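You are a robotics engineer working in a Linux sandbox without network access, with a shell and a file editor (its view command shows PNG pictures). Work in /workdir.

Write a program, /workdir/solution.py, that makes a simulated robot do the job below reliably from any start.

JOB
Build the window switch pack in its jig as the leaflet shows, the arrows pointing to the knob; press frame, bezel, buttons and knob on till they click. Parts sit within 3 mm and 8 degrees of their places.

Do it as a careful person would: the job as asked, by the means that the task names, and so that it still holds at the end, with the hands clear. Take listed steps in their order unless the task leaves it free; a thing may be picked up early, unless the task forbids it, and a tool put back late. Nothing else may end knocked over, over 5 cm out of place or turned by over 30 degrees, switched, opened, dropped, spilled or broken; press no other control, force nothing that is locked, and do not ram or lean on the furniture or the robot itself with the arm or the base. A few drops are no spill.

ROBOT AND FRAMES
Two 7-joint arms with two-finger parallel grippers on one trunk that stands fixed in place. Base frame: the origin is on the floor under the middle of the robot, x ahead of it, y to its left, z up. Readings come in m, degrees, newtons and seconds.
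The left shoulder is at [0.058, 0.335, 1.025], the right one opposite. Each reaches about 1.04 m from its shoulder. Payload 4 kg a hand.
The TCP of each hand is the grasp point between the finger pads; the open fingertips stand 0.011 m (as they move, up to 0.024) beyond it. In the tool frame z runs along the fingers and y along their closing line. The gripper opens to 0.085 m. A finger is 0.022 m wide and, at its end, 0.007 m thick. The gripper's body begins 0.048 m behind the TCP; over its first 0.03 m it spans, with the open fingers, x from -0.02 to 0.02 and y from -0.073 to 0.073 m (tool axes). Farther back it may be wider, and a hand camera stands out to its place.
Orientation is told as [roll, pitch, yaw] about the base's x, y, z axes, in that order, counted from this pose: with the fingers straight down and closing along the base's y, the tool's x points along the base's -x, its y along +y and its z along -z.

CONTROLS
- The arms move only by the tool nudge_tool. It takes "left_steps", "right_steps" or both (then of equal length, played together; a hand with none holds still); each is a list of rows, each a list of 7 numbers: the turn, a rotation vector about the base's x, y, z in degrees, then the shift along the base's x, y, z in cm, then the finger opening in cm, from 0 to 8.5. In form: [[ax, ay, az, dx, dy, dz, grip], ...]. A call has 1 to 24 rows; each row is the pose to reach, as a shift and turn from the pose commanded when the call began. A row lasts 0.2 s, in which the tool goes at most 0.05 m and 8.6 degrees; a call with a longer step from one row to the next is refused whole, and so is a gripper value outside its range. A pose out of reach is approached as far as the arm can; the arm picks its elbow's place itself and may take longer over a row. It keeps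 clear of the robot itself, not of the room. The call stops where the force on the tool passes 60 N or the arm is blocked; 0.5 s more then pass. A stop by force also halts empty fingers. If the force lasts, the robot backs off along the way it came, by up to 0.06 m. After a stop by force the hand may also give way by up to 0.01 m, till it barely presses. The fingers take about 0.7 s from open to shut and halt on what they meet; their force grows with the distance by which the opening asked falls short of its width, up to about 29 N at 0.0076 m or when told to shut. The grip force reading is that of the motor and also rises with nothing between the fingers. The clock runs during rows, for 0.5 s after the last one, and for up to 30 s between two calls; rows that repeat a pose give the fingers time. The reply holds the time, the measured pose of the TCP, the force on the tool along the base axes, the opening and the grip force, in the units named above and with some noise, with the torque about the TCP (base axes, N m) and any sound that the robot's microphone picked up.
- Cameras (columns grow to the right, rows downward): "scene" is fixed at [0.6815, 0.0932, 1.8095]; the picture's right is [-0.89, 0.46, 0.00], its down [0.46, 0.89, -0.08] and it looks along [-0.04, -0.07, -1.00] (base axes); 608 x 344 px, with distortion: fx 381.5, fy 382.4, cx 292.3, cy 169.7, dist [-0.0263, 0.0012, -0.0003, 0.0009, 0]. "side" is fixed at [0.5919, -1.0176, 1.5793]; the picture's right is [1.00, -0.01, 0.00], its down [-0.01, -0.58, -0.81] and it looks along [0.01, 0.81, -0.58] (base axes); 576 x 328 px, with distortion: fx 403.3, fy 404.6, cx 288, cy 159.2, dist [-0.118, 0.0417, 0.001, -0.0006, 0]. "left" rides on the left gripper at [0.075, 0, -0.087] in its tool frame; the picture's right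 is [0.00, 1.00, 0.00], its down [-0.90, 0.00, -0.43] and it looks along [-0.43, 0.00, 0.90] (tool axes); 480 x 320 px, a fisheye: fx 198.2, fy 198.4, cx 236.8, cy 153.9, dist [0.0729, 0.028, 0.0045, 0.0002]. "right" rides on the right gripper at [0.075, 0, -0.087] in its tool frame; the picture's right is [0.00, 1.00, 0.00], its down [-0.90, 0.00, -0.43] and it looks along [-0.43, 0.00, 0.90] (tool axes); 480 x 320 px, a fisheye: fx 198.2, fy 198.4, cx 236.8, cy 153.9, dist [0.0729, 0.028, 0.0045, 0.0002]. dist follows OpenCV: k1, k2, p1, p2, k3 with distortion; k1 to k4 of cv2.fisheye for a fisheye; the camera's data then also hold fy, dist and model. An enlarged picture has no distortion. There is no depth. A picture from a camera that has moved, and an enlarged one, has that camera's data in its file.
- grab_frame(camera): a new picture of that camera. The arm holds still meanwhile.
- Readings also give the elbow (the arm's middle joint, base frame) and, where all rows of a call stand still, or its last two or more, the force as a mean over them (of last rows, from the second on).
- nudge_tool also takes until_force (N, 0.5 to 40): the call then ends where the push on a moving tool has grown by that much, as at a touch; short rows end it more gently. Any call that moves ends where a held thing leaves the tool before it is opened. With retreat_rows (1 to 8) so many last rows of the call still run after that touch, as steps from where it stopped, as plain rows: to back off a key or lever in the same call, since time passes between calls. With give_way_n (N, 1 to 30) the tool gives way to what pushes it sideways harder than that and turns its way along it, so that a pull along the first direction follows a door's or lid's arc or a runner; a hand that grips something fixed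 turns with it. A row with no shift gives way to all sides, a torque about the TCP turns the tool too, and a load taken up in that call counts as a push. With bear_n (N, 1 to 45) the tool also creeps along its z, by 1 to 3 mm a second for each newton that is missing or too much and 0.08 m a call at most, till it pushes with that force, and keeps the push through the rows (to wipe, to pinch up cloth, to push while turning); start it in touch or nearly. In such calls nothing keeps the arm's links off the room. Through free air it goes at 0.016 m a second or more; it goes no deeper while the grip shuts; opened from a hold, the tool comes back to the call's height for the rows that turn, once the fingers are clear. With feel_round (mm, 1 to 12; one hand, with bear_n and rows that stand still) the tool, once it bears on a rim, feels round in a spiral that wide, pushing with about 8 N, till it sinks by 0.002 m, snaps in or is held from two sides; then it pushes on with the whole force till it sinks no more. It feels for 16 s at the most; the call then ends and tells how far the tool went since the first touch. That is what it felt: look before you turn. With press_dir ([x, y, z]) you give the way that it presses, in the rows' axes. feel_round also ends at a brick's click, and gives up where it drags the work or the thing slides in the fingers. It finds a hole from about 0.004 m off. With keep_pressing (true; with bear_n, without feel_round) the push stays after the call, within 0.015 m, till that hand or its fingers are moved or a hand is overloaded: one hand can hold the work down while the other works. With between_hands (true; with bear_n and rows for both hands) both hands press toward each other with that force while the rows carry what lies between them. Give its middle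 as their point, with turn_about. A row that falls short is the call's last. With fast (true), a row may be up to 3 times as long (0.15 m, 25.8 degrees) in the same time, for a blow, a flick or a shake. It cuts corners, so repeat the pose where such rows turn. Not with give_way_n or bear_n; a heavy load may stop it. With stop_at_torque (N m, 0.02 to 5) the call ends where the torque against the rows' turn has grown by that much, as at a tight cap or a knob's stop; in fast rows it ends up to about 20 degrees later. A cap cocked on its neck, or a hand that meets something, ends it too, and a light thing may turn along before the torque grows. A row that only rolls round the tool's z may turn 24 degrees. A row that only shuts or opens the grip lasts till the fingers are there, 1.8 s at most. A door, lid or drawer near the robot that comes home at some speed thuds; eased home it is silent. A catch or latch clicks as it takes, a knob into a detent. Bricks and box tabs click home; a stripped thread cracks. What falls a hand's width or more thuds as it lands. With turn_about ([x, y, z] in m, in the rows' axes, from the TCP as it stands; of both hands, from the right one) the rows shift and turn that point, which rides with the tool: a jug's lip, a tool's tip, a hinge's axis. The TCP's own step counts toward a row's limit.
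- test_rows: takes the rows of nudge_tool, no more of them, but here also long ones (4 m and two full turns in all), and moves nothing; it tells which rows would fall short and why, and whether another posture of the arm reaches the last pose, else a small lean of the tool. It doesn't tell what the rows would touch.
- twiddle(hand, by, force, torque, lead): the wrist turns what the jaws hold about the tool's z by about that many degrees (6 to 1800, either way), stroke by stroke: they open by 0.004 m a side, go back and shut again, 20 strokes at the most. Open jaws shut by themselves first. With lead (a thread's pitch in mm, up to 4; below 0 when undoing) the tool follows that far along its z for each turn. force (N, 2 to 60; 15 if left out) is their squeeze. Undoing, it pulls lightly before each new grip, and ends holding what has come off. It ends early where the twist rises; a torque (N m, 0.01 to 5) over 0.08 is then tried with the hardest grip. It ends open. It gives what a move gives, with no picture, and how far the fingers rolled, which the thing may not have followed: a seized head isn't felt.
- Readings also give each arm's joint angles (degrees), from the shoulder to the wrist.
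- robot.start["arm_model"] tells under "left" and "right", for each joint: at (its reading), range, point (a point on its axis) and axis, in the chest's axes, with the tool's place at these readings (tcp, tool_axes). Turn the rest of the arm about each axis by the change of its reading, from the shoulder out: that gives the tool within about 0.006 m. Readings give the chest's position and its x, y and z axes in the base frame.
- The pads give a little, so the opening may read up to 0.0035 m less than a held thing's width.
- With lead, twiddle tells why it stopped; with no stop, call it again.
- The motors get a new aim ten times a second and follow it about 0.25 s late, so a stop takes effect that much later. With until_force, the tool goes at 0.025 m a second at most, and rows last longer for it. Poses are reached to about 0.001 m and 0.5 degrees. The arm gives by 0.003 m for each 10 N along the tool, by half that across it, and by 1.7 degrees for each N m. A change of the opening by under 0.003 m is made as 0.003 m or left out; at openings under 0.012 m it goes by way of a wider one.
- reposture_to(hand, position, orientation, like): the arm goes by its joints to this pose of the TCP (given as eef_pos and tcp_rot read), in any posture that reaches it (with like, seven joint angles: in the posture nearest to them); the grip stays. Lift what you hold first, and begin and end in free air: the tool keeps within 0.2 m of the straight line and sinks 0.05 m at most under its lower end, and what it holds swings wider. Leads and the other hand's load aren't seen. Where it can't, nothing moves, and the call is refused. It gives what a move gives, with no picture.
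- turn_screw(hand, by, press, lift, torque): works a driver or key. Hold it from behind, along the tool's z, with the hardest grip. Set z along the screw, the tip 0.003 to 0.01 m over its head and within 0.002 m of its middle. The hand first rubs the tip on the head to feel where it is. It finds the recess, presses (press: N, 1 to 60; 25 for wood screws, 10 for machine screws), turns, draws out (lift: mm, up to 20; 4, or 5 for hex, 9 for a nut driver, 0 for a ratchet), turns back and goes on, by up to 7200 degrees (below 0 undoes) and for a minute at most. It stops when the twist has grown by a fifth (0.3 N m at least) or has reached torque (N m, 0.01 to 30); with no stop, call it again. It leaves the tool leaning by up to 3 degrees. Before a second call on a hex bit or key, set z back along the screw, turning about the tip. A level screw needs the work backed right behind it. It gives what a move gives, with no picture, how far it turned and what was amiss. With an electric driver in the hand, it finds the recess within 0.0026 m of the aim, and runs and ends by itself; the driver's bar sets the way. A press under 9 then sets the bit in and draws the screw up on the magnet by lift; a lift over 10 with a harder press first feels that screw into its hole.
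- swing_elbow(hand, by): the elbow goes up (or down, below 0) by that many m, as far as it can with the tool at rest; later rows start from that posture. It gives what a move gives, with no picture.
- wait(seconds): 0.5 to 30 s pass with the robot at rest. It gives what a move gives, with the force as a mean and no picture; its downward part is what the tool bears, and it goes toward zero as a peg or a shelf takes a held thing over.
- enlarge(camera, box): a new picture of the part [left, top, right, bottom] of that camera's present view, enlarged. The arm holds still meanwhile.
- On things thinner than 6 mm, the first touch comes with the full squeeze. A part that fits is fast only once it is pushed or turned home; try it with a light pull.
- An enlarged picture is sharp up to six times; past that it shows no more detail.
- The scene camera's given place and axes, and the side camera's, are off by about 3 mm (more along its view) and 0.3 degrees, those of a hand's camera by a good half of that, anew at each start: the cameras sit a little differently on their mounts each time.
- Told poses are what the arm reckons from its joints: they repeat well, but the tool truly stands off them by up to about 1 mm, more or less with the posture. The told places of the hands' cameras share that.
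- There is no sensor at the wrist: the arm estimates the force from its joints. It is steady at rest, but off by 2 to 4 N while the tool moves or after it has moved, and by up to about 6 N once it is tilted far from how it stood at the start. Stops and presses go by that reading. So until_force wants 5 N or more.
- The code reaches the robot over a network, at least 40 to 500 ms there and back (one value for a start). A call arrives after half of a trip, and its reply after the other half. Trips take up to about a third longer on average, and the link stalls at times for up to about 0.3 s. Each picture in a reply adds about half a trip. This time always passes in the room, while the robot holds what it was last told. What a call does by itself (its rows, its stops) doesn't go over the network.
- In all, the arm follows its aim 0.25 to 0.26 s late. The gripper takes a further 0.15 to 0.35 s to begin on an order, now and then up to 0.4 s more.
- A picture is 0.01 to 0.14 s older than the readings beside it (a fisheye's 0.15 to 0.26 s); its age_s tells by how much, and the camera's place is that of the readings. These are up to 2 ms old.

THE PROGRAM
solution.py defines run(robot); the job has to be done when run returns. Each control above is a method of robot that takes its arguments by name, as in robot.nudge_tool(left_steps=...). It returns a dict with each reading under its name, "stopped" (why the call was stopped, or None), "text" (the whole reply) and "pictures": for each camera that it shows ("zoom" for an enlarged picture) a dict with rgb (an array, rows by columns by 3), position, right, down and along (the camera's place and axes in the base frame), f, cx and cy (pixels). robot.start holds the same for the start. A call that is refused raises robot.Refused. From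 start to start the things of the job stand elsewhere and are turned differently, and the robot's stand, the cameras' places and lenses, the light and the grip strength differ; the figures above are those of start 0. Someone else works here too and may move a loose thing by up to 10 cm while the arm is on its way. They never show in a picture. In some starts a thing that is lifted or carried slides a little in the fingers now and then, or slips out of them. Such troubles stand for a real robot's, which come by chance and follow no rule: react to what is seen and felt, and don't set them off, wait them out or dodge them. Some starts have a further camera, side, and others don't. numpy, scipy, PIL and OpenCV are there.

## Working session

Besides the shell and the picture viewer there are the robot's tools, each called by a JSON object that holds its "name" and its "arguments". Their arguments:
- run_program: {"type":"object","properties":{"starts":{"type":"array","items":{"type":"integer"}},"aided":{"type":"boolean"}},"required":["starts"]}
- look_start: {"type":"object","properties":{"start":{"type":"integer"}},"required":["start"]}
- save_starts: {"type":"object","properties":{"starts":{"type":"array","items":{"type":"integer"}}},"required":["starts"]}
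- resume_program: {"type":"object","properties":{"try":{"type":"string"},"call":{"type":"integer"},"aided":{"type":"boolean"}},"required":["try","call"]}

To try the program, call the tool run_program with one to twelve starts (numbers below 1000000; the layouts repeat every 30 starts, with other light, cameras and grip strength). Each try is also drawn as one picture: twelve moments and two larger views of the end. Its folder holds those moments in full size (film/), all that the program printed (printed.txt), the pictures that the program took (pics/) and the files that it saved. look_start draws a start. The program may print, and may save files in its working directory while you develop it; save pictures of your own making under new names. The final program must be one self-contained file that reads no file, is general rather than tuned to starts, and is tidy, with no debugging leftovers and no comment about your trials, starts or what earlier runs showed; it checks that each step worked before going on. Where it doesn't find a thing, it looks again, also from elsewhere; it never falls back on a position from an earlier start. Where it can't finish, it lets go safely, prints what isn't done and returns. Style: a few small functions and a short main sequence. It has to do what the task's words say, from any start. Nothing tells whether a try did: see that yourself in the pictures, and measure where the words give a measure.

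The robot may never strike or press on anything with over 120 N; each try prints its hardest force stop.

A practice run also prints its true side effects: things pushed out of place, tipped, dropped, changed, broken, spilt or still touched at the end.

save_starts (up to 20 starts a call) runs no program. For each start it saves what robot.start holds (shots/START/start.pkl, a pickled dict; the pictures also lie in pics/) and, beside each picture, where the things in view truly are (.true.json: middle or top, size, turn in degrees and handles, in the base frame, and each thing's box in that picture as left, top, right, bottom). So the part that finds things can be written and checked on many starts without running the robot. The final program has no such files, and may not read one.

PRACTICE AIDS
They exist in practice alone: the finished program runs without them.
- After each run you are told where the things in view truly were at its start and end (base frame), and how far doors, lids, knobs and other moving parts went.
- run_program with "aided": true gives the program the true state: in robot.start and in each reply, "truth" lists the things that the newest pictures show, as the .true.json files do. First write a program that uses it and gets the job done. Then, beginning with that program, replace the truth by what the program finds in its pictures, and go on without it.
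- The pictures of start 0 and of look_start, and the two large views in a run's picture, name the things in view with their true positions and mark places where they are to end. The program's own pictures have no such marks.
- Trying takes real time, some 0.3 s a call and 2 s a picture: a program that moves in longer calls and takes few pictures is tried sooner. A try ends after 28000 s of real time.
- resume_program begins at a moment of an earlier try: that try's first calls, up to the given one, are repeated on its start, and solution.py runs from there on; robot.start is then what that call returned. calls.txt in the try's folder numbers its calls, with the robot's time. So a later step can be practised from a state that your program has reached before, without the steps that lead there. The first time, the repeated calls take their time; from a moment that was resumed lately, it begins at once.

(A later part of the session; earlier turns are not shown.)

```bash
cd /workdir && cat src/b_vision.py
```

```text
# ---------------------------------------------------------------- seeing

def lens(picture, points):
    """Pixels of points (mm) in a camera's whole, distorted picture."""
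    axes = np.array([picture["right"], picture["down"], picture["along"]])
    rays = ((np.reshape(points, (-1, 3)) - 1000 * picture["position"]) @ axes.T)[None]
    K = np.array([[picture["f"], 0, picture["cx"]], [0, picture.get("fy", picture["f"]), picture["cy"]], [0, 0, 1]])
    project = cv2.fisheye.projectPoints if picture.get("model") == "fisheye" else cv2.projectPoints
    return project(rays, np.zeros(3), np.zeros(3), K, np.array(picture.get("dist", [0.0] * 5)))[0].reshape(-1, 2)


def balance(rgb):
    """The gains that take out a camera's colour cast, from a picture that shows much of the bench's blue mat."""
    tint = rgb[..., 2].astype(int) - rgb[..., 0]
    return MAT / np.median(rgb[tint >= 0.7 * np.percentile(tint, 92)], axis=0).clip(20)


class View:
    """An enlarged picture with its camera's pose, and the blocks known to stand before it."""

    def __init__(self, picture, mount=np.eye(4), gains=1.0, blocks=()):
        self.told = pose(*1000 * picture["position"])
        self.told[:3, :3] = np.array([picture["right"], picture["down"], picture["along"]]).T
        self.camera = self.told @ mount
        self.f, self.centre = picture["f"], np.array([picture["cx"], picture["cy"]]) - 0.5
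        rgb = picture["rgb"]
        self.rgb = np.where(rgb.min(2, keepdims=True) > 200, rgb, np.uint8(np.minimum(rgb * gains, 255)))
        self.tone = cv2.GaussianBlur(np.sqrt(255 * rgb.astype(np.float32)), (0, 0), 0.7)
        self.blocks = list(blocks)

    def pixels(self, points):
        rays = apply(inv(self.camera), points)
        return self.f * rays[..., :2] / np.maximum(rays[..., 2:], 1) + self.centre

    def inside(self, pixels, margin=3):
        return np.all((pixels > margin) & (pixels < np.array(self.rgb.shape[1::-1]) - 1 - margin), -1)

    def sample(self, pixels, image=None):
        at = np.float32(pixels)
        return cv2.remap(self.tone if image is None else image, at[..., 0], at[..., 1], cv2.INTER_LINEAR,
                         borderMode=cv2.BORDER_REPLICATE)

    def scale(self, point):
        """Size of a pixel at this point, in mm."""
        return apply(inv(self.camera), point)[2] / self.f

    def sees(self, points, blocks=()):
        free = self.inside(self.pixels(points))
        for T, (low, high) in [*self.blocks, *blocks]:
            start, eye = apply(inv(T), points), apply(inv(T), self.camera[:3, 3])
            way = eye - start + 1e-9
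            a, b = (low - start) / way, (high - start) / way
            enter, leave = np.minimum(a, b).max(1), np.maximum(a, b).min(1)
            free &= ~((enter < leave) & (leave * np.linalg.norm(way, axis=1) > 1.5) & (enter < 1))
        return free

    def colours(self, points):
        return colour_of(self.sample(self.pixels(points)[None], self.rgb)[0])


def colour_of(rgb):
    """The colour's name for each pixel."""
    hue, vivid, light = cv2.cvtColor(rgb.reshape(1, -1, 3), cv2.COLOR_RGB2HSV)[0].T.astype(int)
    tinted = vivid * light / 255 > np.minimum(28, 5 + 0.3 * light)
    tests = [tinted & (hue >= 90) & (hue < 125) & (light > 75), tinted & (hue >= 40) & (hue < 90),
             tinted & (vivid > 110) & (hue >= 11) & (hue < 40), tinted & (vivid > 90) & ((hue < 11) | (hue > 150)),
             light < 125]
    return np.select(tests, ["blue", "green", "yellow", "red", "black"], "pale").reshape(rgb.shape[:-1])


def placed(shape, T):
    return [(T, solid) for solid in shape.solids]


def visible_edges(view, shape, T):
    edges = shape.edges[view.sees(apply(T, shape.edges[:, :3]), placed(shape, T))]
    if shape.hull is None:
        return edges
    ring = shape.hull[cv2.convexHull(np.float32(view.pixels(apply(T, shape.hull))), returnPoints=False)[:, 0]]
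    rim = np.vstack([line(a, b, 1.5) for a, b in zip(ring, np.roll(ring, 1, 0))])
    return np.vstack([edges, rim[view.sees(apply(T, rim[:, :3]))]])


def trace(view, edges, T, span):
    """Looks across each model edge, `span` pixels either way, for the picture's own edge.

    Gives the pixels found, the directions searched, and where something was found.
    """
    at = view.pixels(apply(T, edges[:, :3]))
    along = view.pixels(apply(T, edges[:, :3] + 0.1 * edges[:, 3:])) - at
    along /= np.linalg.norm(along, axis=1, keepdims=True)
    across = along[:, ::-1] * (1, -1)
    steps = np.arange(-span - 1, span + 1.01, 0.25)
    strips = [view.sample(at[:, None] + steps[:, None] * across[:, None] + k * along[:, None]) for k in (-1.5, 0, 1.5)]
    profile = sum(strips) / 3
    slope, steps = np.linalg.norm(profile[:, 4:] - profile[:, :-4], axis=2), steps[2:-2]
    sideways = np.linalg.norm(strips[2] - strips[0], axis=2)[:, 3:-3] / 3
    middle = slope[:, 1:-1]
    peak = (middle >= slope[:, 2:]) & (middle > slope[:, :-2]) & (middle > 2.5) & (middle > 1.8 * sideways)
    merit = peak * np.minimum(middle, 25) ** 0.7 * np.exp(-(steps[1:-1] / span) ** 2)
    row, best = np.arange(len(at)), merit.argmax(1) + 1
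    a, b, c = (slope[row, best + k] for k in (-1, 0, 1))
    offset = steps[best] + 0.25 * np.clip((a - c) / np.minimum(2 * (a - 2 * b + c), -1e-6), -1, 1)
    return at + offset[:, None] * across, across, merit.max(1) > 0


def adjust(arrange, freedom, spans):
    """Fits the numbers from which arrange(numbers) lays out [(view, shape, pose)] to the pictures.

    `freedom` tells how far each number may be expected to lie from zero.
    """
    freedom = np.array(freedom, float)
    numbers = np.zeros(len(freedom))
    for span in spans:
        layout = arrange(numbers)
        edges = [visible_edges(*item) for item in layout]
        if sum(map(len, edges)) < 6:
            break
        traces = [trace(view, e, T, span) if len(e) else None for (view, _, T), e in zip(layout, edges)]

        def misfit(trial):
            return np.concatenate([((view.pixels(apply(T, e[:, :3])) - t[0]) * t[1]).sum(1)[t[2]]
                                   for (view, _, T), e, t in zip(arrange(trial), edges, traces) if t])

        error = misfit(numbers)
        J = np.stack([(misfit(numbers + 0.01 * unit) - error) / 0.01 for unit in np.eye(len(numbers))], 1)
        step = np.zeros(len(numbers))
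        for _ in range(10):
            weight = 2 / (1 + (4 * (error + J @ step) / span) ** 2)
            step = np.linalg.solve(J.T @ (J * weight[:, None]) + np.diag(freedom ** -2),
                                   -J.T @ (weight * error) - numbers / freedom ** 2)
        numbers += step
    return numbers


def nudged(T, numbers, pivot=0.0):
    """T after a small shift and turn about a point `pivot` over its origin."""
    return T @ pose(z=pivot) @ pose(*numbers[:3], turn=numbers[3:6]) @ pose(z=-pivot)


FLAT = (3, 3, 0.05, 0.02, 0.02, 5)      # freedom of a thing that stands at a known height
LOOSE = (3, 3, 3, 3, 3, 3)


def fit(view, shape, T, freedom=FLAT, spans=(4, 3, 2, 1.5), enough=None):
    """Refines a thing's pose; gives it with the share of its edges that the picture bears out."""
    freedom = (*freedom[:5], freedom[5] if shape.repeat else 0.01)
    numbers = adjust(lambda n: [(view, shape, nudged(T, n, shape.top))], freedom, spans)
    T = nudged(T, numbers, shape.top)
    return T, support(view, shape, T, enough)


def borne_out(view, shape, T):
    """For each visible point of the shape's edges, whether the picture has an edge there."""
    edges = visible_edges(view, shape, T)
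    if not len(edges):
        return np.zeros(0, bool)
    found, _, any_edge = trace(view, edges, T, 2)
    miss = np.linalg.norm(found - view.pixels(apply(T, edges[:, :3])), axis=1)
    return any_edge & (miss < max(1.0, 0.4 / view.scale(T[:3, 3])))


def support(view, shape, T, enough=None):
    hits = borne_out(view, shape, T)
    return hits.mean() * right_colour(view, shape, T) if len(hits) >= (enough or 0.25 * len(shape.edges)) else 0.0


def right_colour(view, shape, T):
    if shape.colour is None:
        return True
    radius = {PUSHER: 2.5, KNOB: 9.2, RACK: 9}.get(shape, 7.2)
    return np.mean(view.colours(apply(T, circle(0, 0, shape.top, radius, 24)[:, :3])) == shape.colour) > (0.15 if shape is KNOB else 0.5)


def candidates(view, shape, about, reach, turn, count):
    """Likely poses within `reach` (x, y) and `turn` of `about`, by the directions of the picture's edges."""
    grain = max(view.scale(about[:3, 3]), np.max(reach) / 700, 0.3 if shape.small else 0.9)
    half = ((np.ones(2) * reach + shape.size + 10) / grain).astype(int)
    x, y = np.meshgrid(*[grain * np.arange(-h, h + 1) for h in half])
    pixels = view.pixels(apply(about, np.dstack([x, y, 0 * x + shape.top])))
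    blur = max(0.3, 0.45 * grain / view.scale(about[:3, 3]))
    plan = view.sample(pixels, cv2.GaussianBlur(view.tone, (0, 0), blur))
    slope = cv2.Sobel(plan, -1, 1, 0, scale=0.125) + 1j * cv2.Sobel(plan, -1, 0, 1, scale=0.125)
    field = (slope ** 2).sum(2) / ((abs(slope) ** 2).sum(2) + 20) * view.inside(pixels)
    size = [fft.next_fast_len(n) for n in field.shape]
    spectrum = fft.fft2(field.astype(np.complex64), size)
    eye = apply(inv(about), view.camera[:3, 3])
    edges = shape.edges if np.max(reach) < 150 else shape.edges[abs(shape.edges[:, 2] - shape.top) < 3]
    turn, pitch = min(turn, shape.repeat / 2), np.degrees(1.8 * grain / shape.size)
    allowed = (abs(x) <= (np.ones(2) * reach)[0]) & (abs(y) <= (np.ones(2) * reach)[1])
    peaks = []
    for yaw in np.linspace(-turn, turn, 2 * int(np.ceil(turn / pitch)) + 1):
        points = apply(pose(yaw=yaw), edges[:, :3])
        points = eye + (points - eye) * (eye[2] - shape.top) / (eye[2] - points[:, 2:])
        column, row = np.round(points[:, :2] / grain).astype(int).T
        stamp = np.zeros(size, np.complex64)
        np.add.at(stamp, (row, column), -((edges[:, 3] + 1j * edges[:, 4]) * np.exp(1j * np.radians(yaw))) ** 2)
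        score = fft.ifft2(spectrum * fft.fft2(stamp).conj()).real[:x.shape[0], :x.shape[1]] * allowed
        tops = np.flatnonzero((score == cv2.dilate(score, np.ones((9, 9)))) & (score > 0.15 * len(edges)))
        peaks += [(score.flat[k], x.flat[k], y.flat[k], yaw) for k in tops[np.argsort(-score.flat[tops])[:count]]]
    chosen = []
    for _, *peak in sorted(peaks, reverse=True):
        if all(np.hypot(peak[0] - c[0], peak[1] - c[1]) > 3 or abs(peak[2] - c[2]) > 20 for c in chosen):
            chosen.append(peak)
            if len(chosen) == count:
                break
    return [about @ pose(x, y, 0, yaw) for x, y, yaw in chosen]


def find(view, shape, about, reach, turn=180, freedom=FLAT, count=6, least=0.5):
    """The poses near `about` in which the picture shows this shape, each with its support, best first."""
    fits = [fit(view, shape, T, freedom) for T in candidates(view, shape, about, reach, turn, count)
            if right_colour(view, shape, T)]
    found = []
    for T, share in sorted(fits, key=lambda f: -f[1]):
        if share >= least and all(apart(T, other) > (8 if shape.small else 25) for other, _ in found):
            found.append((T, share))
    return found


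def best_fits(views, shape, guesses, spans):
    """Refines guesses at a thing's pose in several views; gives them best first, each with its support.

    The views disagree by a few mm, so a guess holds one pose for each of them, and these may slide apart.
    Fits that end outside a picture or inside a known thing are left out.
    """
    results = []
    for poses in guesses:
        def arrange(numbers):
            slides = numbers[6:].reshape(-1, 2)
            return [(view, shape, pose(*view.camera[:3, :2] @ slide) @ nudged(T, numbers, shape.top / 2))
                    for view, T, slide in zip(views, poses, slides)]

        layout = arrange(adjust(arrange, 3 * [8] + 3 * [20] + 2 * len(views) * [0.4], spans))
        middles = [(view, apply(T, [(0, 0, shape.top / 2)])) for view, _, T in layout]
        if any(view.sees(m) for view, m in middles) and all(view.inside(view.pixels(m)) for view, m in middles):
            results.append(([T for *_, T in layout], np.concatenate([borne_out(*item) for item in layout])))
    results.sort(key=lambda result: -(result[1] - 0.6).sum())
    return [(poses, hits.sum() / max(len(hits), 60)) for poses, hits in results]


def patches(rgb, colour):
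    """Where a picture has this colour, along with the white marks that lie on it."""
    names = colour_of(rgb)
    return ndimage.binary_fill_holes(names == colour) & ((names == colour) | (names == "pale"))


def silhouette(view, colour):
    """The same view with nothing in it but the patches of one colour."""
    plain = copy(view)
    plain.tone = cv2.GaussianBlur(np.dstack(3 * [np.float32(patches(view.rgb, colour))]) * 100, (0, 0), 1.5)
    return plain


def middle_of(silhouettes, shape, near):
    """The middle of the lump that several silhouettes show over a place on the bench."""
    grid = near + np.moveaxis(np.mgrid[-24:25:3, -24:25:3, -6:84:3], 0, -1)
    points = grid.reshape(-1, 3)
    votes = np.mean([np.where(view.sees(points), view.sample(view.pixels(points)[None])[0, :, 0] / 100, 0.4)
                     for view in silhouettes], 0)
    density = ndimage.gaussian_filter(votes.reshape(grid.shape[:3]) ** 3, shape.size / 7, mode="constant")
    lumps = ndimage.label(density > 0.75 * density.max())[0]
    return grid[lumps == lumps.flat[density.argmax()]].mean(0)


def attitudes(views, shape, near):
    """Fits of a small part that lies anyhow, best first: found by its silhouette, then turned to suit its marks."""
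    body, plain = BODIES[shape], [silhouette(view, shape.colour) for view in views]
    middle, centre = middle_of(plain, shape, near), pose(z=shape.top / 2)
    turns = [(0, yaw) for yaw in range(0, 90, 22)] if shape.repeat else [(0, 0), *product([90], range(0, 180, 30))]
    guesses = [len(views) * [pose(*middle + offset, yaw) @ pose(turn=(0, tilt, 0)) @ inv(centre)]
               for tilt, yaw in turns for offset in np.vstack([np.zeros(3), 7 * np.eye(3), -7 * np.eye(3), (0, 0, 14)])]
    bare = replace(body, edges=[circle(0, 0, shape.top / 2, 1, 1)])
    lumps = best_fits(plain, bare, guesses, (30, 20, 10, 5))[:2] + best_fits(views, bare, guesses, (20, 12, 8, 5))[:2]
    sides = Rotation.create_group("O").as_rotvec(degrees=True) if shape.repeat else [(0, 0, 0), (180, 0, 0)]
    guesses = [[T @ centre @ pose(turn=side) @ inv(centre) for T in poses] for poses, _ in lumps for side in sides]
    return best_fits(views, body, [poses for poses, _ in best_fits(views, body, guesses, (8, 5))[:8]], (5, 3, 2))


def agreed(views, shape, poses):
    """One pose from those in several views, trusting each across its line of sight."""
    middles = [apply(T, (0, 0, shape.top / 2)) for T in poses]
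    weights = [view.camera[:3, :3] @ np.diag([1, 1, 0.05]) @ view.camera[:3, :3].T for view in views]
    middle = np.linalg.solve(sum(weights), sum(weight @ m for weight, m in zip(weights, middles)))
    return pose(*middle - middles[0]) @ poses[0]


def stitch(tiles):
    """One wide picture from several enlargements of a fixed camera."""
    f = tiles[0]["f"]
    boxes = [np.array([(-t["cx"], -t["cy"]), (t["rgb"].shape[1] - t["cx"], t["rgb"].shape[0] - t["cy"])]) * f / t["f"]
             for t in tiles]
    low, high = np.min(boxes, (0, 1)), np.max(boxes, (0, 1))
    size = tuple(int(n) for n in high - low)
    total = np.zeros((size[1], size[0], 4), np.float32)
    for tile, box in zip(tiles, boxes):
        zoom, (rows, columns) = f / tile["f"], tile["rgb"].shape[:2]
        weight = np.outer(np.bartlett(rows), np.bartlett(columns))[..., None] ** 2
        shift = box[0] - low + (zoom - 1) / 2
        layer = np.float32(np.dstack([tile["rgb"] * weight, weight]))
        total += cv2.warpAffine(layer, np.array([[zoom, 0, shift[0]], [0, zoom, shift[1]]]), size)
    rgb = np.uint8(np.clip(total[..., :3] / np.maximum(total[..., 3:], 1e-12), 0, 255))
    return dict(tiles[0], rgb=rgb, cx=-low[0], cy=-low[1])
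```

```bash
cd /workdir && cat src/c_hand.py && cat src/dev.py
```

```text
# ---------------------------------------------------------------- the hands

DOWN = np.diag([-1.0, 1, -1, 1])        # the tool at orientation [0, 0, 0]
WRIST = 309.5                           # from the TCP back to the wrist
ARM_REACH = 712                         # from shoulder to wrist, short of a stretched elbow
SAFE_Z = BENCH_Z + 125                  # height of the TCP on its way across the bench


class Trouble(Exception):
    """A step did not go as planned."""


class Lost(Exception):
    """The job can't be finished."""


def leaning(heading, lean):
    """The tool pointing down and `lean` toward `heading`, with its camera on the upper side."""
    return pose(yaw=heading - 180) @ pose(turn=(0, lean, 0)) @ DOWN


def lean_of(tool):
    return np.degrees(np.arctan2(tool[2, 0], -tool[2, 2]))


def fingertip(width):
    """How far the fingertips stand beyond the TCP at this opening."""
    return np.interp(width, (0, 22, 45, 60, 85), (24.3, 24.2, 22.0, 19.0, 11.0))


def tips_at(x, y, z, heading, lean, width):
    """The tool's pose that puts the fingertips' rear edge at this point."""
    return pose(x, y, z) @ leaning(heading, lean) @ pose(11, 0, -fingertip(width))


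def gripper_blocks(width):
    """Pads, links and body of the gripper, in the tool's frame."""
    tip, half = fingertip(width), width / 2
    blocks = [block(0, 0, 76, 80, -130, -56)]
    for side in (-1, 1):
        blocks += [block(0, side * (half + 3.5), 22, 7, tip - 20, tip),
                   block(0, side * (half + 6), 22, 12, tip - 38, tip - 20),
                   block(0, side * (0.35 * half + 35), 40, 70 - 0.7 * half, -75, tip - 40)]
    return blocks


def room(tool, opening, blocks, floor):
    """The least distance from the gripper and its camera to these blocks and the floor."""
    share = np.stack(np.meshgrid(*3 * [np.linspace(0, 1, 5)]), -1).reshape(-1, 3)
    parts = [*gripper_blocks(opening), block(75, 0, 44, 44, -115, -75)]
    points = apply(tool, np.vstack([low + share * (high - low) for low, high in parts]))
    gaps = [points[:, 2].min() - floor]
    for T, (low, high) in blocks:
        if apart(T, tool) < 220:
            local = apply(inv(T), points)
            outside = np.maximum(local - high, low - (0, 0, 20) - local)
            gaps.append(np.linalg.norm(np.maximum(outside, 0), axis=1).min())
    return min(gaps)


class Hand:
    def __init__(self, robot, side):
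        self.robot, self.side, self.sign = robot, side, 1 if side == "left" else -1
        self.shoulder = 1000 * (np.array(robot.start["chest position"]) + robot.start["arm_model"][side]["point"][1])
        self.clicked = False
        self.read(robot.start)
        self.told = self.at             # the pose last commanded, from which the rows count
        self.opening = min(85.0, self.width)
        self.fisheye = robot.start["pictures"][side]
        self.camera = inv(self.at) @ View(self.fisheye).camera
        self.load = None                # the held part's pose in the tool's frame
        self.tried = []                 # the poses in which it has reached for parts
        self.mount = np.eye(4)          # where the camera truly sits, from where it is said to
        self.gains = None               # the camera's colour balance
        self.home = pose(450, 450 * self.sign, BENCH_Z + 260) @ leaning(0, 25)

    def read(self, reply):
        self.reply = reply
        self.at = pose(*1000 * np.array(reply[f"{self.side}_eef_pos"]),
                       turn=Rotation.from_euler("xyz", reply[f"{self.side}_tcp_rot"], degrees=True)
                       .as_rotvec(degrees=True)) @ DOWN
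        self.width = 1000 * reply[f"{self.side}_gripper_width"]
        self.force = np.array(reply[f"{self.side}_ft_force"])
        self.clicked |= bool(re.search(r"heard:.*(snap|click)", reply.get("text", "")))
        log('heard', self.side, sound(self), level=1 if sound(self) and reply is not self.robot.start else 3)

    def stretch(self, T):
        return np.linalg.norm(apply(T, (0, 0, -WRIST)) - self.shoulder)

    def reaches(self, *poses):
        return all(340 < self.stretch(T) < ARM_REACH and self.sign * T[1, 3] > -220 and abs(yaw_of(T)) < 135
                   and -36 < lean_of(T) < 76 and abs(T[2, 1]) < 0.5 for T in poses)

    def strain(self, T):
        """How awkward a pose is: leaning far, slanting, turned far round, or over on the other hand's side."""
        return (abs(lean_of(T) - 25) / 8 + 20 * abs(T[2, 1]) + max(0, abs(yaw_of(T)) - 90) / 10
                - self.sign * T[1, 3] / 100)

    def play(self, rows, **options):
        rows = [[*map(float, row), self.opening / 10] for row in rows]
        self.read(self.robot.nudge_tool(**{f"{self.side}_steps": rows}, **options))

    def move(self, goal, pace=30, **options):
        """Goes straight to a pose, `pace` mm a row at the most; gives why it stopped short, if it did."""
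        shift, turn = goal[:3, 3] - self.told[:3, 3], turn_of(goal @ inv(self.told))
        count = int(max(np.linalg.norm(shift) / pace, np.linalg.norm(turn) / 6)) + 1
        if count > 24:
            return self.move(between(self.told, goal, 0.5), pace, **options) or self.move(goal, pace, **options)
        self.play([np.r_[turn, shift / 10] * k / count for k in range(1, count + 1)], **options)
        log('   move', self.side, goal[:3, 3], self.at[:3, 3] - goal[:3, 3], self.width, options, self.reply['stopped'], level=2 if not self.reply['stopped'] or 'as was asked' in self.reply['stopped'] else 1)
        if self.reply["stopped"]:
            got = (self.at[:3, 3] - self.told[:3, 3]) @ shift / max(shift @ shift, 1e-6)
            self.told = between(self.told, goal, got)
        else:
            self.told = goal
        if "left the tool" in (self.reply["stopped"] or ""):
            self.load = None
            raise Trouble(f"a part slipped out of the {self.side} hand")
        return self.reply["stopped"]

    def arrives(self, goal, pace=30):
        """Moves through free air, where the readings help to keep track of the commanded pose."""
        width = self.width
        if self.move(goal, pace):
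            raise Trouble(f"the {self.side} hand was stopped on its way")
        if self.load is not None and self.width < width - 2.5:
            raise Trouble(f"a part slid in the {self.side} hand")
        there = np.linalg.norm((goal - self.at)[:3, 3]) < 5 and angle(goal, self.at) < 3
        log('! short', self.side, goal, self.at, yaw_of(goal), lean_of(goal), self.reply[f"{self.side}_joint angles"], level=3 if there else 1)
        self.told = between(goal, self.at, 0.2 if there else 1)
        return there

    def go(self, goal, pace=30):
        if not self.arrives(goal, pace):
            raise Trouble(f"the {self.side} hand falls short")

    def jaws(self, opening):
        self.opening = float(np.clip(opening, 0, 85))
        self.play(np.zeros((3, 6)))

    def reposture(self, goal):
        """Goes to a pose by the joints, in a posture that leaves the wrist free to turn both ways."""
        angles = Rotation.from_matrix((goal @ DOWN)[:3, :3]).as_euler("xyz", degrees=True)
        self.read(self.robot.reposture_to(hand=self.side, position=(goal[:3, 3] / 1000).tolist(),
                                          orientation=angles.tolist(), like=[0, 30, 0, 110, 0, 20, 0]))
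        self.told = self.at
        log('reposture', self.side, self.at, self.reply[f"{self.side}_joint angles"], self.reply['stopped'])

    def travel(self, goal):
        """Rises to a safe height, crosses over and sinks to the goal."""
        if apart(goal, self.at) > 45 or angle(goal, self.at) > 20:
            if self.told[2, 3] < SAFE_Z - 3:
                self.go(at_least(self.told, SAFE_Z))
            if abs(yaw_of(goal) - yaw_of(self.at)) > 150:      # the wrist can't go round the back
                self.arrives(pose(*(goal + self.at)[:2, 3] / 2, SAFE_Z) @ leaning(0, 25))
            if not self.arrives(at_least(goal, SAFE_Z)):
                self.arrives(at_least(self.told, SAFE_Z + 75))
                self.reposture(at_least(goal, SAFE_Z + 75))
            elif goal[2, 3] > SAFE_Z:
                return
        self.go(goal)

    def unwind(self):
        with suppress(self.robot.Refused):
            self.reposture(self.home)

    def park(self):
        """Takes the arm out of the scene camera's and the other arm's way."""
        if apart(self.at, self.home) > 10:
            self.travel(self.home)
        if np.abs(self.reply[f"{self.side}_joint angles"])[[2, 4, 6]].max() > 90:
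            self.unwind()

    def look(self, T, length, width, height=0.0):
        """An enlarged picture of an oblong that lies round pose T, once the arm has come to rest."""
        self.read(self.robot.wait(seconds=0.8))
        camera = self.at @ self.camera
        now = dict(self.fisheye, position=camera[:3, 3] / 1000, right=camera[:3, 0], down=camera[:3, 1],
                   along=camera[:3, 2])
        pixels = lens(now, apply(T, rect(0, 0, height, length, width, max(length, width) / 6)[:, :3]))
        size = np.array(self.fisheye["rgb"].shape[1::-1])
        low = np.clip(pixels.min(0), (0.1, 0) * size, 0.85 * size)
        high = np.clip(pixels.max(0), low + 20, (0.9, 1) * size)
        picture = self.robot.enlarge(camera=self.side, box=[int(n) for n in (*low, *high)])["pictures"]["zoom"]
        if self.gains is None:
            self.gains = balance(picture["rgb"])
        view = View(picture, self.mount, self.gains, [(self.at, b) for b in gripper_blocks(self.width)])
        keep(view)
        return view

    def face(self, point, heading, lean, distance):
        """Brings the camera to face a point from this distance, leaning otherwise if need be; tells if it could."""
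        for other in sorted(range(10, 61, 5), key=lambda other: abs(other - lean - 1)):
            T = leaning(heading, other)
            goal = pose(*(point - apply(T @ self.camera, (0, 0, distance)))) @ T
            if self.reaches(goal):
                with suppress(self.robot.Refused):
                    self.travel(goal)
                    return True
        return False


import pickle as _pickle
_LOG, _LOG2, _N = open('log.txt', 'w'), open('log2.txt', 'w'), [0]
def _fmt(a):
    if isinstance(a, np.ndarray) and a.shape == (4, 4):
        return '<%.1f %.1f %.1f|%.1f %.1f %.1f>' % (*a[:3, 3], *turn_of(a))
    if isinstance(a, (list, tuple, np.ndarray)): return '[' + ' '.join(map(_fmt, a)) + ']'
    if isinstance(a, (float, np.floating)): return '%.2f' % a
    if isinstance(a, Shape): return a.name

    return str(a)
def log(*a, level=1):
    if level == 1: print('#%d' % _N[0], *map(_fmt, a), file=_LOG, flush=True)
    if level <= 2: print('#%d' % _N[0], *map(_fmt, a), file=_LOG2, flush=True)
def keep(view):
    _N[0] += 1
    cv2.imwrite('v%03d.png' % _N[0], view.rgb[..., ::-1])
    _pickle.dump({k: v for k, v in vars(view).items() if k not in ('rgb', 'tone')}, open('v%03d.pkl' % _N[0], 'wb'))
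def sound(hand):
    return [l for l in hand.reply.get('text', '').split('\n') if l and not l.startswith(('left', 'right', 'chest', 't:', 'stopped'))]
```

```bash
cd /workdir && sed -n 1,330p src/d_job.py
```

```text
# ---------------------------------------------------------------- the leaflet, and how each part is held

@dataclass(eq=False)
class Step:
    shape: Shape
    seat: np.ndarray    # the part's place in the jig's frame
    entry: float        # height over its seat at which it begins to engage
    engaged: float      # height over its seat from which it can be let go
    clicks: bool = False


def seat(x, y, z):
    """From the shell's underside, which lies a little off the jig's middle, to the jig's frame."""
    return pose(x - 5, y, z + 10)


STEPS = [
    Step(SHELL, seat(0, 0, 0), 7, 3),
    Step(BOARD, seat(1, 0, 16), 12, 7.5),
    Step(KEYPAD, seat(-20, 0, 18), 10, 7),
    Step(FRAME, seat(0, 0, 10.5), 20, 4.5, True),
    *[Step(PUSHER, seat(x, y, 24.4), 18.5, 10) for x, y in SWITCHES],
    Step(BEZEL, seat(0, 0, 29.5), 23, 4.5, True),
    *[Step(shape, seat(x, y, 34), 17, 4.5, True) for shape, (x, y) in zip([GREEN, RED] + 4 * [ARROW], SWITCHES)],
    Step(KNOB, seat(56, 0, 42), 10.5, 5, True),
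]


@dataclass(eq=False)
class Grip:
    tool: np.ndarray    # the tool's pose in the part's frame
    width: float
    opening: float
    fits: bool          # whether the part goes into the pack in this grip


def grips(headings, width, low, spare=10, fits=True, x=0, back=4):
    """Grips from above, with the fingertips `low` over the part's underside."""
    return [Grip(pose(x, 0, low, heading) @ tips_at(-back, 0, 0, 0, lean, width), width, width + spare, fits)
            for heading in headings for lean in (10, 17, 25, 32, 40, 48)]


def stances(shape):
    """The poses in which a small part rests on one of its sides, each with its extent."""
    for turn in Rotation.create_group("O").as_rotvec(degrees=True):
        extent = abs(pose(turn=turn)[:3, :3]) @ np.ptp(BODIES[shape].hull, axis=0)
        yield pose(z=extent[2] / 2, turn=turn) @ pose(z=-shape.top / 2), extent


def fallen_grips(shape):
    """Grips for a small part on any of its sides; in the one that leans most it can be tipped onto the next."""
    found = []
    for stance, (length, width, height) in stances(shape):
        holds = [(x, max(1.5, height - 15), lean) for x, lean in ((-3, 25), (-2, 32), (-1, 40), (-11, 5), (-19, 5), (-3, 5))]
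        if abs(stance[1, 2]) < 0.5:
            holds.append((length / 2 - 12.5, 1.5, 60))
        found += [Grip(inv(stance) @ tips_at(x, 0, z, 0, lean, width), width, width + 8, False) for x, z, lean in holds]
    return found


CAP_GRIPS = grips([90], 22, 11, 7) + grips([-90], 22, 11, 7, False) + grips([0, 180], 19, 11, 7, False)
GRIPS = {
    SHELL: grips([90, -90], 9.6, 6, x=-1) + grips([0, 180], 46, 8),
    BOARD: grips([0, 180], 43, -4) + grips([90, -90], 17.6, 4, 7, x=44.2),
    KEYPAD: grips([0, 180], 40, -4),
    FRAME: grips([0, 180], 51, 10) + grips([90, -90], 13.5, 24, x=-20, back=13),
    BEZEL: grips([0, 180], 56, 2) + grips([90, -90], 14, 2, fits=False, x=-1),
    PUSHER: grips([90], 9, 17.5, 9) + fallen_grips(PUSHER),
    KNOB: grips([90], 21.5, 6) + fallen_grips(KNOB),
    **dict.fromkeys([GREEN, RED, ARROW], CAP_GRIPS + fallen_grips(ARROW)),
}


@dataclass(eq=False)
class Part:
    shape: Shape
    at: np.ndarray


@dataclass
class Way:
    """How a hand takes a part."""
    hand: Hand
    part: Part
    grip: Grip
    at: np.ndarray      # the part's pose, or one in which it looks the same
    cost: float


def upright(T):
    return T[2, 2] > 0.8


def alike(shape, T):
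    """All the poses in which a thing looks as it does at T."""
    ends = [T, T @ pose(z=shape.top, turn=(180, 0, 0))] if shape is PUSHER else [T]
    return [end @ pose(yaw=yaw) for end in ends for yaw in range(0, 360, shape.repeat or (30 if upright(end) else 180))]


# ---------------------------------------------------------------- the bench

def picture_of(hand, shape, T, margin=30):
    return hand.look(T, 2 * shape.size + margin, min(2 * shape.size, 60) + margin, shape.top)


def overview(robot):
    """A sharp picture of the whole work area from the scene camera."""
    picture = robot.grab_frame(camera="scene")["pictures"]["scene"]
    x0, x1, y0, y1 = WORK_AREA
    pixels = lens(picture, np.stack(np.meshgrid(range(x0, x1, 10), range(y0, y1, 10), [BENCH_Z]), -1))
    whole = np.array(picture["rgb"].shape[1::-1])
    size, low = whole / 4, pixels.min(0)
    corners = [np.clip(low - 4 + k * (size - 8), 0, whole - size)
               for k in np.unique((pixels - low) // (size - 8), axis=0)]
    return stitch([robot.enlarge(camera="scene", box=[int(n) for n in (*c, *(c + size))])["pictures"]["zoom"]
                   for c in corners])


def search(view, shape, height, count, **options):
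    """The best poses of a shape anywhere in the work area, with their support."""
    x0, x1, y0, y1 = WORK_AREA
    about = pose((x0 + x1) / 2, (y0 + y1) / 2, height)
    found = find(view, shape, about, ((x1 - x0) / 2, (y1 - y0) / 2), count=8 + 5 * count, **options)
    log('search', shape, found[:count + 1], level=2)
    return found


def calibrate(hand, jig):
    """Finds how the hand's camera sits on its mount, from several views of the jig; gives the jig's pose."""
    views = []
    for heading, lean in ((0, 25), (-80, 30), (-35, 50), (0, 10), (35, 45)):
        if hand.face(apply(jig, (0, 0, JIG.top)), heading * hand.sign, lean, 220):
            view = picture_of(hand, JIG, jig, 40)
            for T, _ in find(view, JIG, jig, 25, 6, (3, 3, 3, 0.1, 0.1, 3), 2)[:1]:
                jig = jig if views else T
                views.append(view)
    if len(views) < 3:
        raise Trouble(f"the {hand.side} camera doesn't find the jig")

    def arrange(numbers):
        for view in views:
            view.camera = view.told @ pose(*numbers[:3], turn=numbers[3:6])
        return [(view, JIG, jig @ pose(*numbers[6:])) for view in views]

    numbers = adjust(arrange, (2, 2, 2, 0.25, 0.25, 0.25, 4, 4, 4, 1), (12, 8, 5, 3, 2, 1.5))
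    hand.mount = pose(*numbers[:3], turn=numbers[3:6])
    log('mount', len(views), numbers[:6], jig @ pose(*numbers[6:]))
    return jig @ pose(*numbers[6:])


class Bench:
    """What is known of the jig, the pack in it and the loose parts."""

    def __init__(self, robot):
        self.robot = robot
        self.hands = [Hand(robot, side) for side in ("right", "left")]
        self.hand = self.hands[0]       # the one at work
        self.done, self.loose = [], []
        self.last_seen = {}             # for each shape, where a part of it was last known to lie
        self.jig = self.view = self.reference = None
        self.held = None                # the part in the hand
        self.floor, self.mount = BENCH_Z, np.eye(4)

    def use(self, hand):
        if hand is not self.hand:
            self.hand.park()
        self.hand = hand
        return hand

    def look_down(self):
        self.hand.park()
        picture = overview(self.robot)
        self.view = View(picture, self.mount, balance(picture["rgb"]))
        keep(self.view)
        if not self.loose or not any(map(self.missing, GRIPS)):
            self.reference = self.view
        return self.view

    def lookouts(self):
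        """Views of the bench: from the scene camera, then piece by piece from the hands."""
        yield self.look_down()
        for y, x in product((-130, -380, 130, 380), (600, 820)):
            hand = self.use(self.hands[y > 0])
            hand.opening = 85
            if hand.face(np.array([x, y, self.floor]), 0, 30, 330):
                yield hand.look(pose(x, y, self.floor), 300, 300)

    def find_jig(self):
        """Finds the jig, and by it the true places of the cameras."""
        for view in self.lookouts():
            for rough, _ in search(view, JIG, BENCH_Z, 1, freedom=(3, 3, 3, 0.02, 0.02, 5), least=0.6)[:1]:
                with suppress(Trouble):
                    self.jig = between(*[calibrate(self.use(hand), rough) for hand in self.hands], 0.5)
                    self.floor = self.jig[2, 3]
                    if view is self.view:
                        self.mount = inv(view.told) @ self.jig @ inv(rough) @ view.camera
                    return
        raise Lost("the jig is not to be seen")

    def survey(self):
        """Finds the parts where they are laid out."""
        self.look_down()
        for shape in [RACK, *GRIPS]:
            count = max(1, self.missing(shape))
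            found = search(self.view, shape, self.floor + shape.rest, count, least=0.6)
            self.loose += [Part(shape, T) for T, _ in found if not self.taken(T)][:count]
        log('survey', [(s, self.missing(s)) for s in GRIPS if self.missing(s)])

    def forget(self, part):
        self.loose.remove(part)
        self.last_seen[part.shape] = part.at

    def parts(self, shape):
        return [part for part in self.loose if part.shape is shape]

    def missing(self, shape):
        needed = sum(step.shape is shape for step in STEPS if step not in self.done)
        return max(0, needed - len(self.parts(shape)))

    def things(self):
        return [Part(JIG, self.jig), *[Part(step.shape, self.jig @ step.seat) for step in self.done], *self.loose]

    def taken(self, T):
        """Whether this place lies within the jig or a part already found."""
        return any(covers(thing, T) for thing in self.things() if thing.shape is not RACK)

    def pack(self):
        """The jig with the parts fitted so far, as one shape."""
        things = [(JIG, pose())] + [(step.shape, step.seat) for step in self.done]
        return Shape("pack", 30, [shape.edges + (*T[:3, 3], 0, 0, 0) for shape, T in things],
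                     [solid + T[:3, 3] for shape, T in things for solid in shape.solids])

    def blocks(self, without=None):
        return [b for thing in self.things() if thing is not without for b in placed(thing.shape, thing.at)]

    def gap(self, hand, part, grip, T):
        """The room that this hand has in this grip, if the part lies at T; none if it is out of reach."""
        tool = T @ grip.tool
        if not hand.reaches(tool, up(tool, 90)):
            return 0
        return room(tool, grip.opening, self.blocks(part), self.floor - 1)

    def ways(self, part, at, fitting=False):
        """The ways in which a hand can get at a part in this pose, easiest first."""
        found = []
        for hand, T, grip in product(self.hands, alike(part.shape, at), GRIPS[part.shape]):
            for lift in (0, 2, 5) if grip.fits or not fitting else ():
                raised = replace(grip, tool=inv(T) @ up(T @ grip.tool, lift))
                gap, tool = self.gap(hand, part, raised, T), T @ raised.tool
                if gap > 1.5:
                    tries = sum(apart(tool, old) < 4 and angle(tool, old) < 5 for old in hand.tried)
                    twist = abs(yaw_of(inv(self.jig) @ T)) if upright(T) else 0
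                    cost = hand.strain(tool) + twist / 20 - min(gap, 6) + 2 * lift + 6 * tries
                    found.append(Way(hand, part, raised, T, cost))
                    break
        return sorted(found, key=lambda way: way.cost)

    def direct(self, part, at, step):
        """The ways that lead from this pose straight into the pack."""
        goal = self.jig @ step.seat
        return [way for way in self.ways(part, at, True)
                if way.hand.reaches(goal @ way.grip.tool, up(goal @ way.grip.tool, 70))]

    def free_spots(self, part):
        """Bare places on the bench's mat that take this part with the fingers round it, nearest first."""
        half = np.array([22, 22]) if part.shape.small else part.shape.solids[0][1, :2]
        grid = np.stack(np.meshgrid(*[np.arange(-h - 20, h + 20, 3) for h in half], [0]), -1).reshape(-1, 3)
        grid = grid[np.all(abs(grid[:, :2]) < half + 8, 1) | (np.linalg.norm(grid, axis=1) < half[1] + 18)]
        pitch, turns = (20, [0]) if part.shape.small else (10, [0, -20, 20])
        spots = [pose(x, y, self.floor, yaw_of(self.jig) + turn)
                 for x, y, turn in product(range(560, 740, pitch), range(-240, 330, pitch), turns)]
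        for T in sorted(spots, key=lambda T: apart(T, part.at)):
            if np.mean(self.view.colours(apply(T, grid)) == "blue") > 0.995:
                yield T


def covers(thing, T):
    return np.all(abs(apply(inv(thing.at), T[:3, 3])[:2]) < thing.shape.solids[0][1, :2])


# ---------------------------------------------------------------- parts that have strayed

def outlines(bench, view, shape):
    """Places where a view may show a missing large part, likeliest first."""
    found = [f for height in (0, 12, 24, 36) for f in search(view, shape, bench.floor + height, 1, least=0.35)[:2]]
    return [T for T, _ in sorted(found, key=lambda f: 0.5 * support(bench.reference, shape, f[0]) - f[1])]


def blots(bench, view, shape):
    """Places where a view shows a missing small part's colour; those that are new, lone and near come first."""
    grid = np.moveaxis(np.mgrid[480:890:1.5, -440:440:1.5, :1], 0, -1)[:, :, 0] + (0, 0, bench.floor + 10)
    known = [b for thing in bench.things() if thing.shape.colour == shape.colour for b in placed(thing.shape, thing.at)]
    now, before = (picture.sample(picture.pixels(grid), picture.rgb) for picture in (view, bench.reference))
    seen, free = (view.sees(grid.reshape(-1, 3), blocks).reshape(grid.shape[:2]) for blocks in ((), known))
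    masks = patches(now, shape.colour) & seen, patches(before, shape.colour), ~free
    blot, old, explained = (ndimage.uniform_filter(mask * 1.0, 5 if shape is PUSHER else 11) for mask in masks)
    clutter = ndimage.uniform_filter((colour_of(now) != "blue") * 1.0, 31)
    score = (blot > 0.55) * (3 + blot - 1.2 * clutter - 1.4 * old - 0.7 * explained)
    peaks = (score == ndimage.maximum_filter(score, 21)) & (score > 1.8)
    score -= np.linalg.norm(grid - bench.last_seen.get(shape, bench.jig)[:3, 3], axis=2).clip(100, 400) / 400
    log('suspects', [(p[:2], v) for p, v in sorted(zip(grid[peaks], score[peaks]), key=lambda e: -e[1])[:5]])
    return [pose(*p[:2], bench.floor) for p in grid[peaks][np.argsort(-score[peaks])]]


def examine(bench, shape, rough):
    """Looks from three sides for a part that lies near this place in any attitude; gives the support and the pose."""
    hand = bench.use(bench.hands[int(rough[1, 3] > 0)])
    hand.opening = 85
    rough = up(rough, bench.floor - rough[2, 3])
    height = 40 if covers(Part(JIG, bench.jig), rough) else 10
    views = list(islice((hand.look(rough, 2 * shape.size + 70, 110, height) for heading in (-90, -20, 50, -55, 15)
                         if hand.face(apply(rough, (0, 0, height)), heading * hand.sign, 55, 250)), 3))
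    hand.park()
    if len(views) < 2:
        return 0, None
    for view in views:
        view.blocks += [(T, solid) for T, solid in bench.blocks() if apart(T, rough) < 140]
    if shape.small:
        fits = attitudes(views, shape, rough[:3, 3])
    else:
        guesses = [len(views) * [up(rough, z) @ pose(turn=turn)] for z in range(0, 50, 8)
                   for turn in ((0, 0, 0), (20, 0, 0), (-20, 0, 0), (0, 10, 0), (0, -10, 0), (0, 0, 180))]
        guesses = [poses for poses, _ in best_fits(views, shape, guesses, (16, 10, 6, 3)) if upright(poses[0])]
        fits = best_fits(views, shape, guesses[:10], (6, 4, 3, 2))
    log('examined', shape, len(views), rough, *([agreed(views, shape, fits[0][0]), fits[0][0][0][2, :3], fits[0][1]] if fits else [rough, [0], 0.0]))
    return (fits[0][1], tidied(shape, agreed(views, shape, fits[0][0]), bench.floor)) if fits else (0, None)
```

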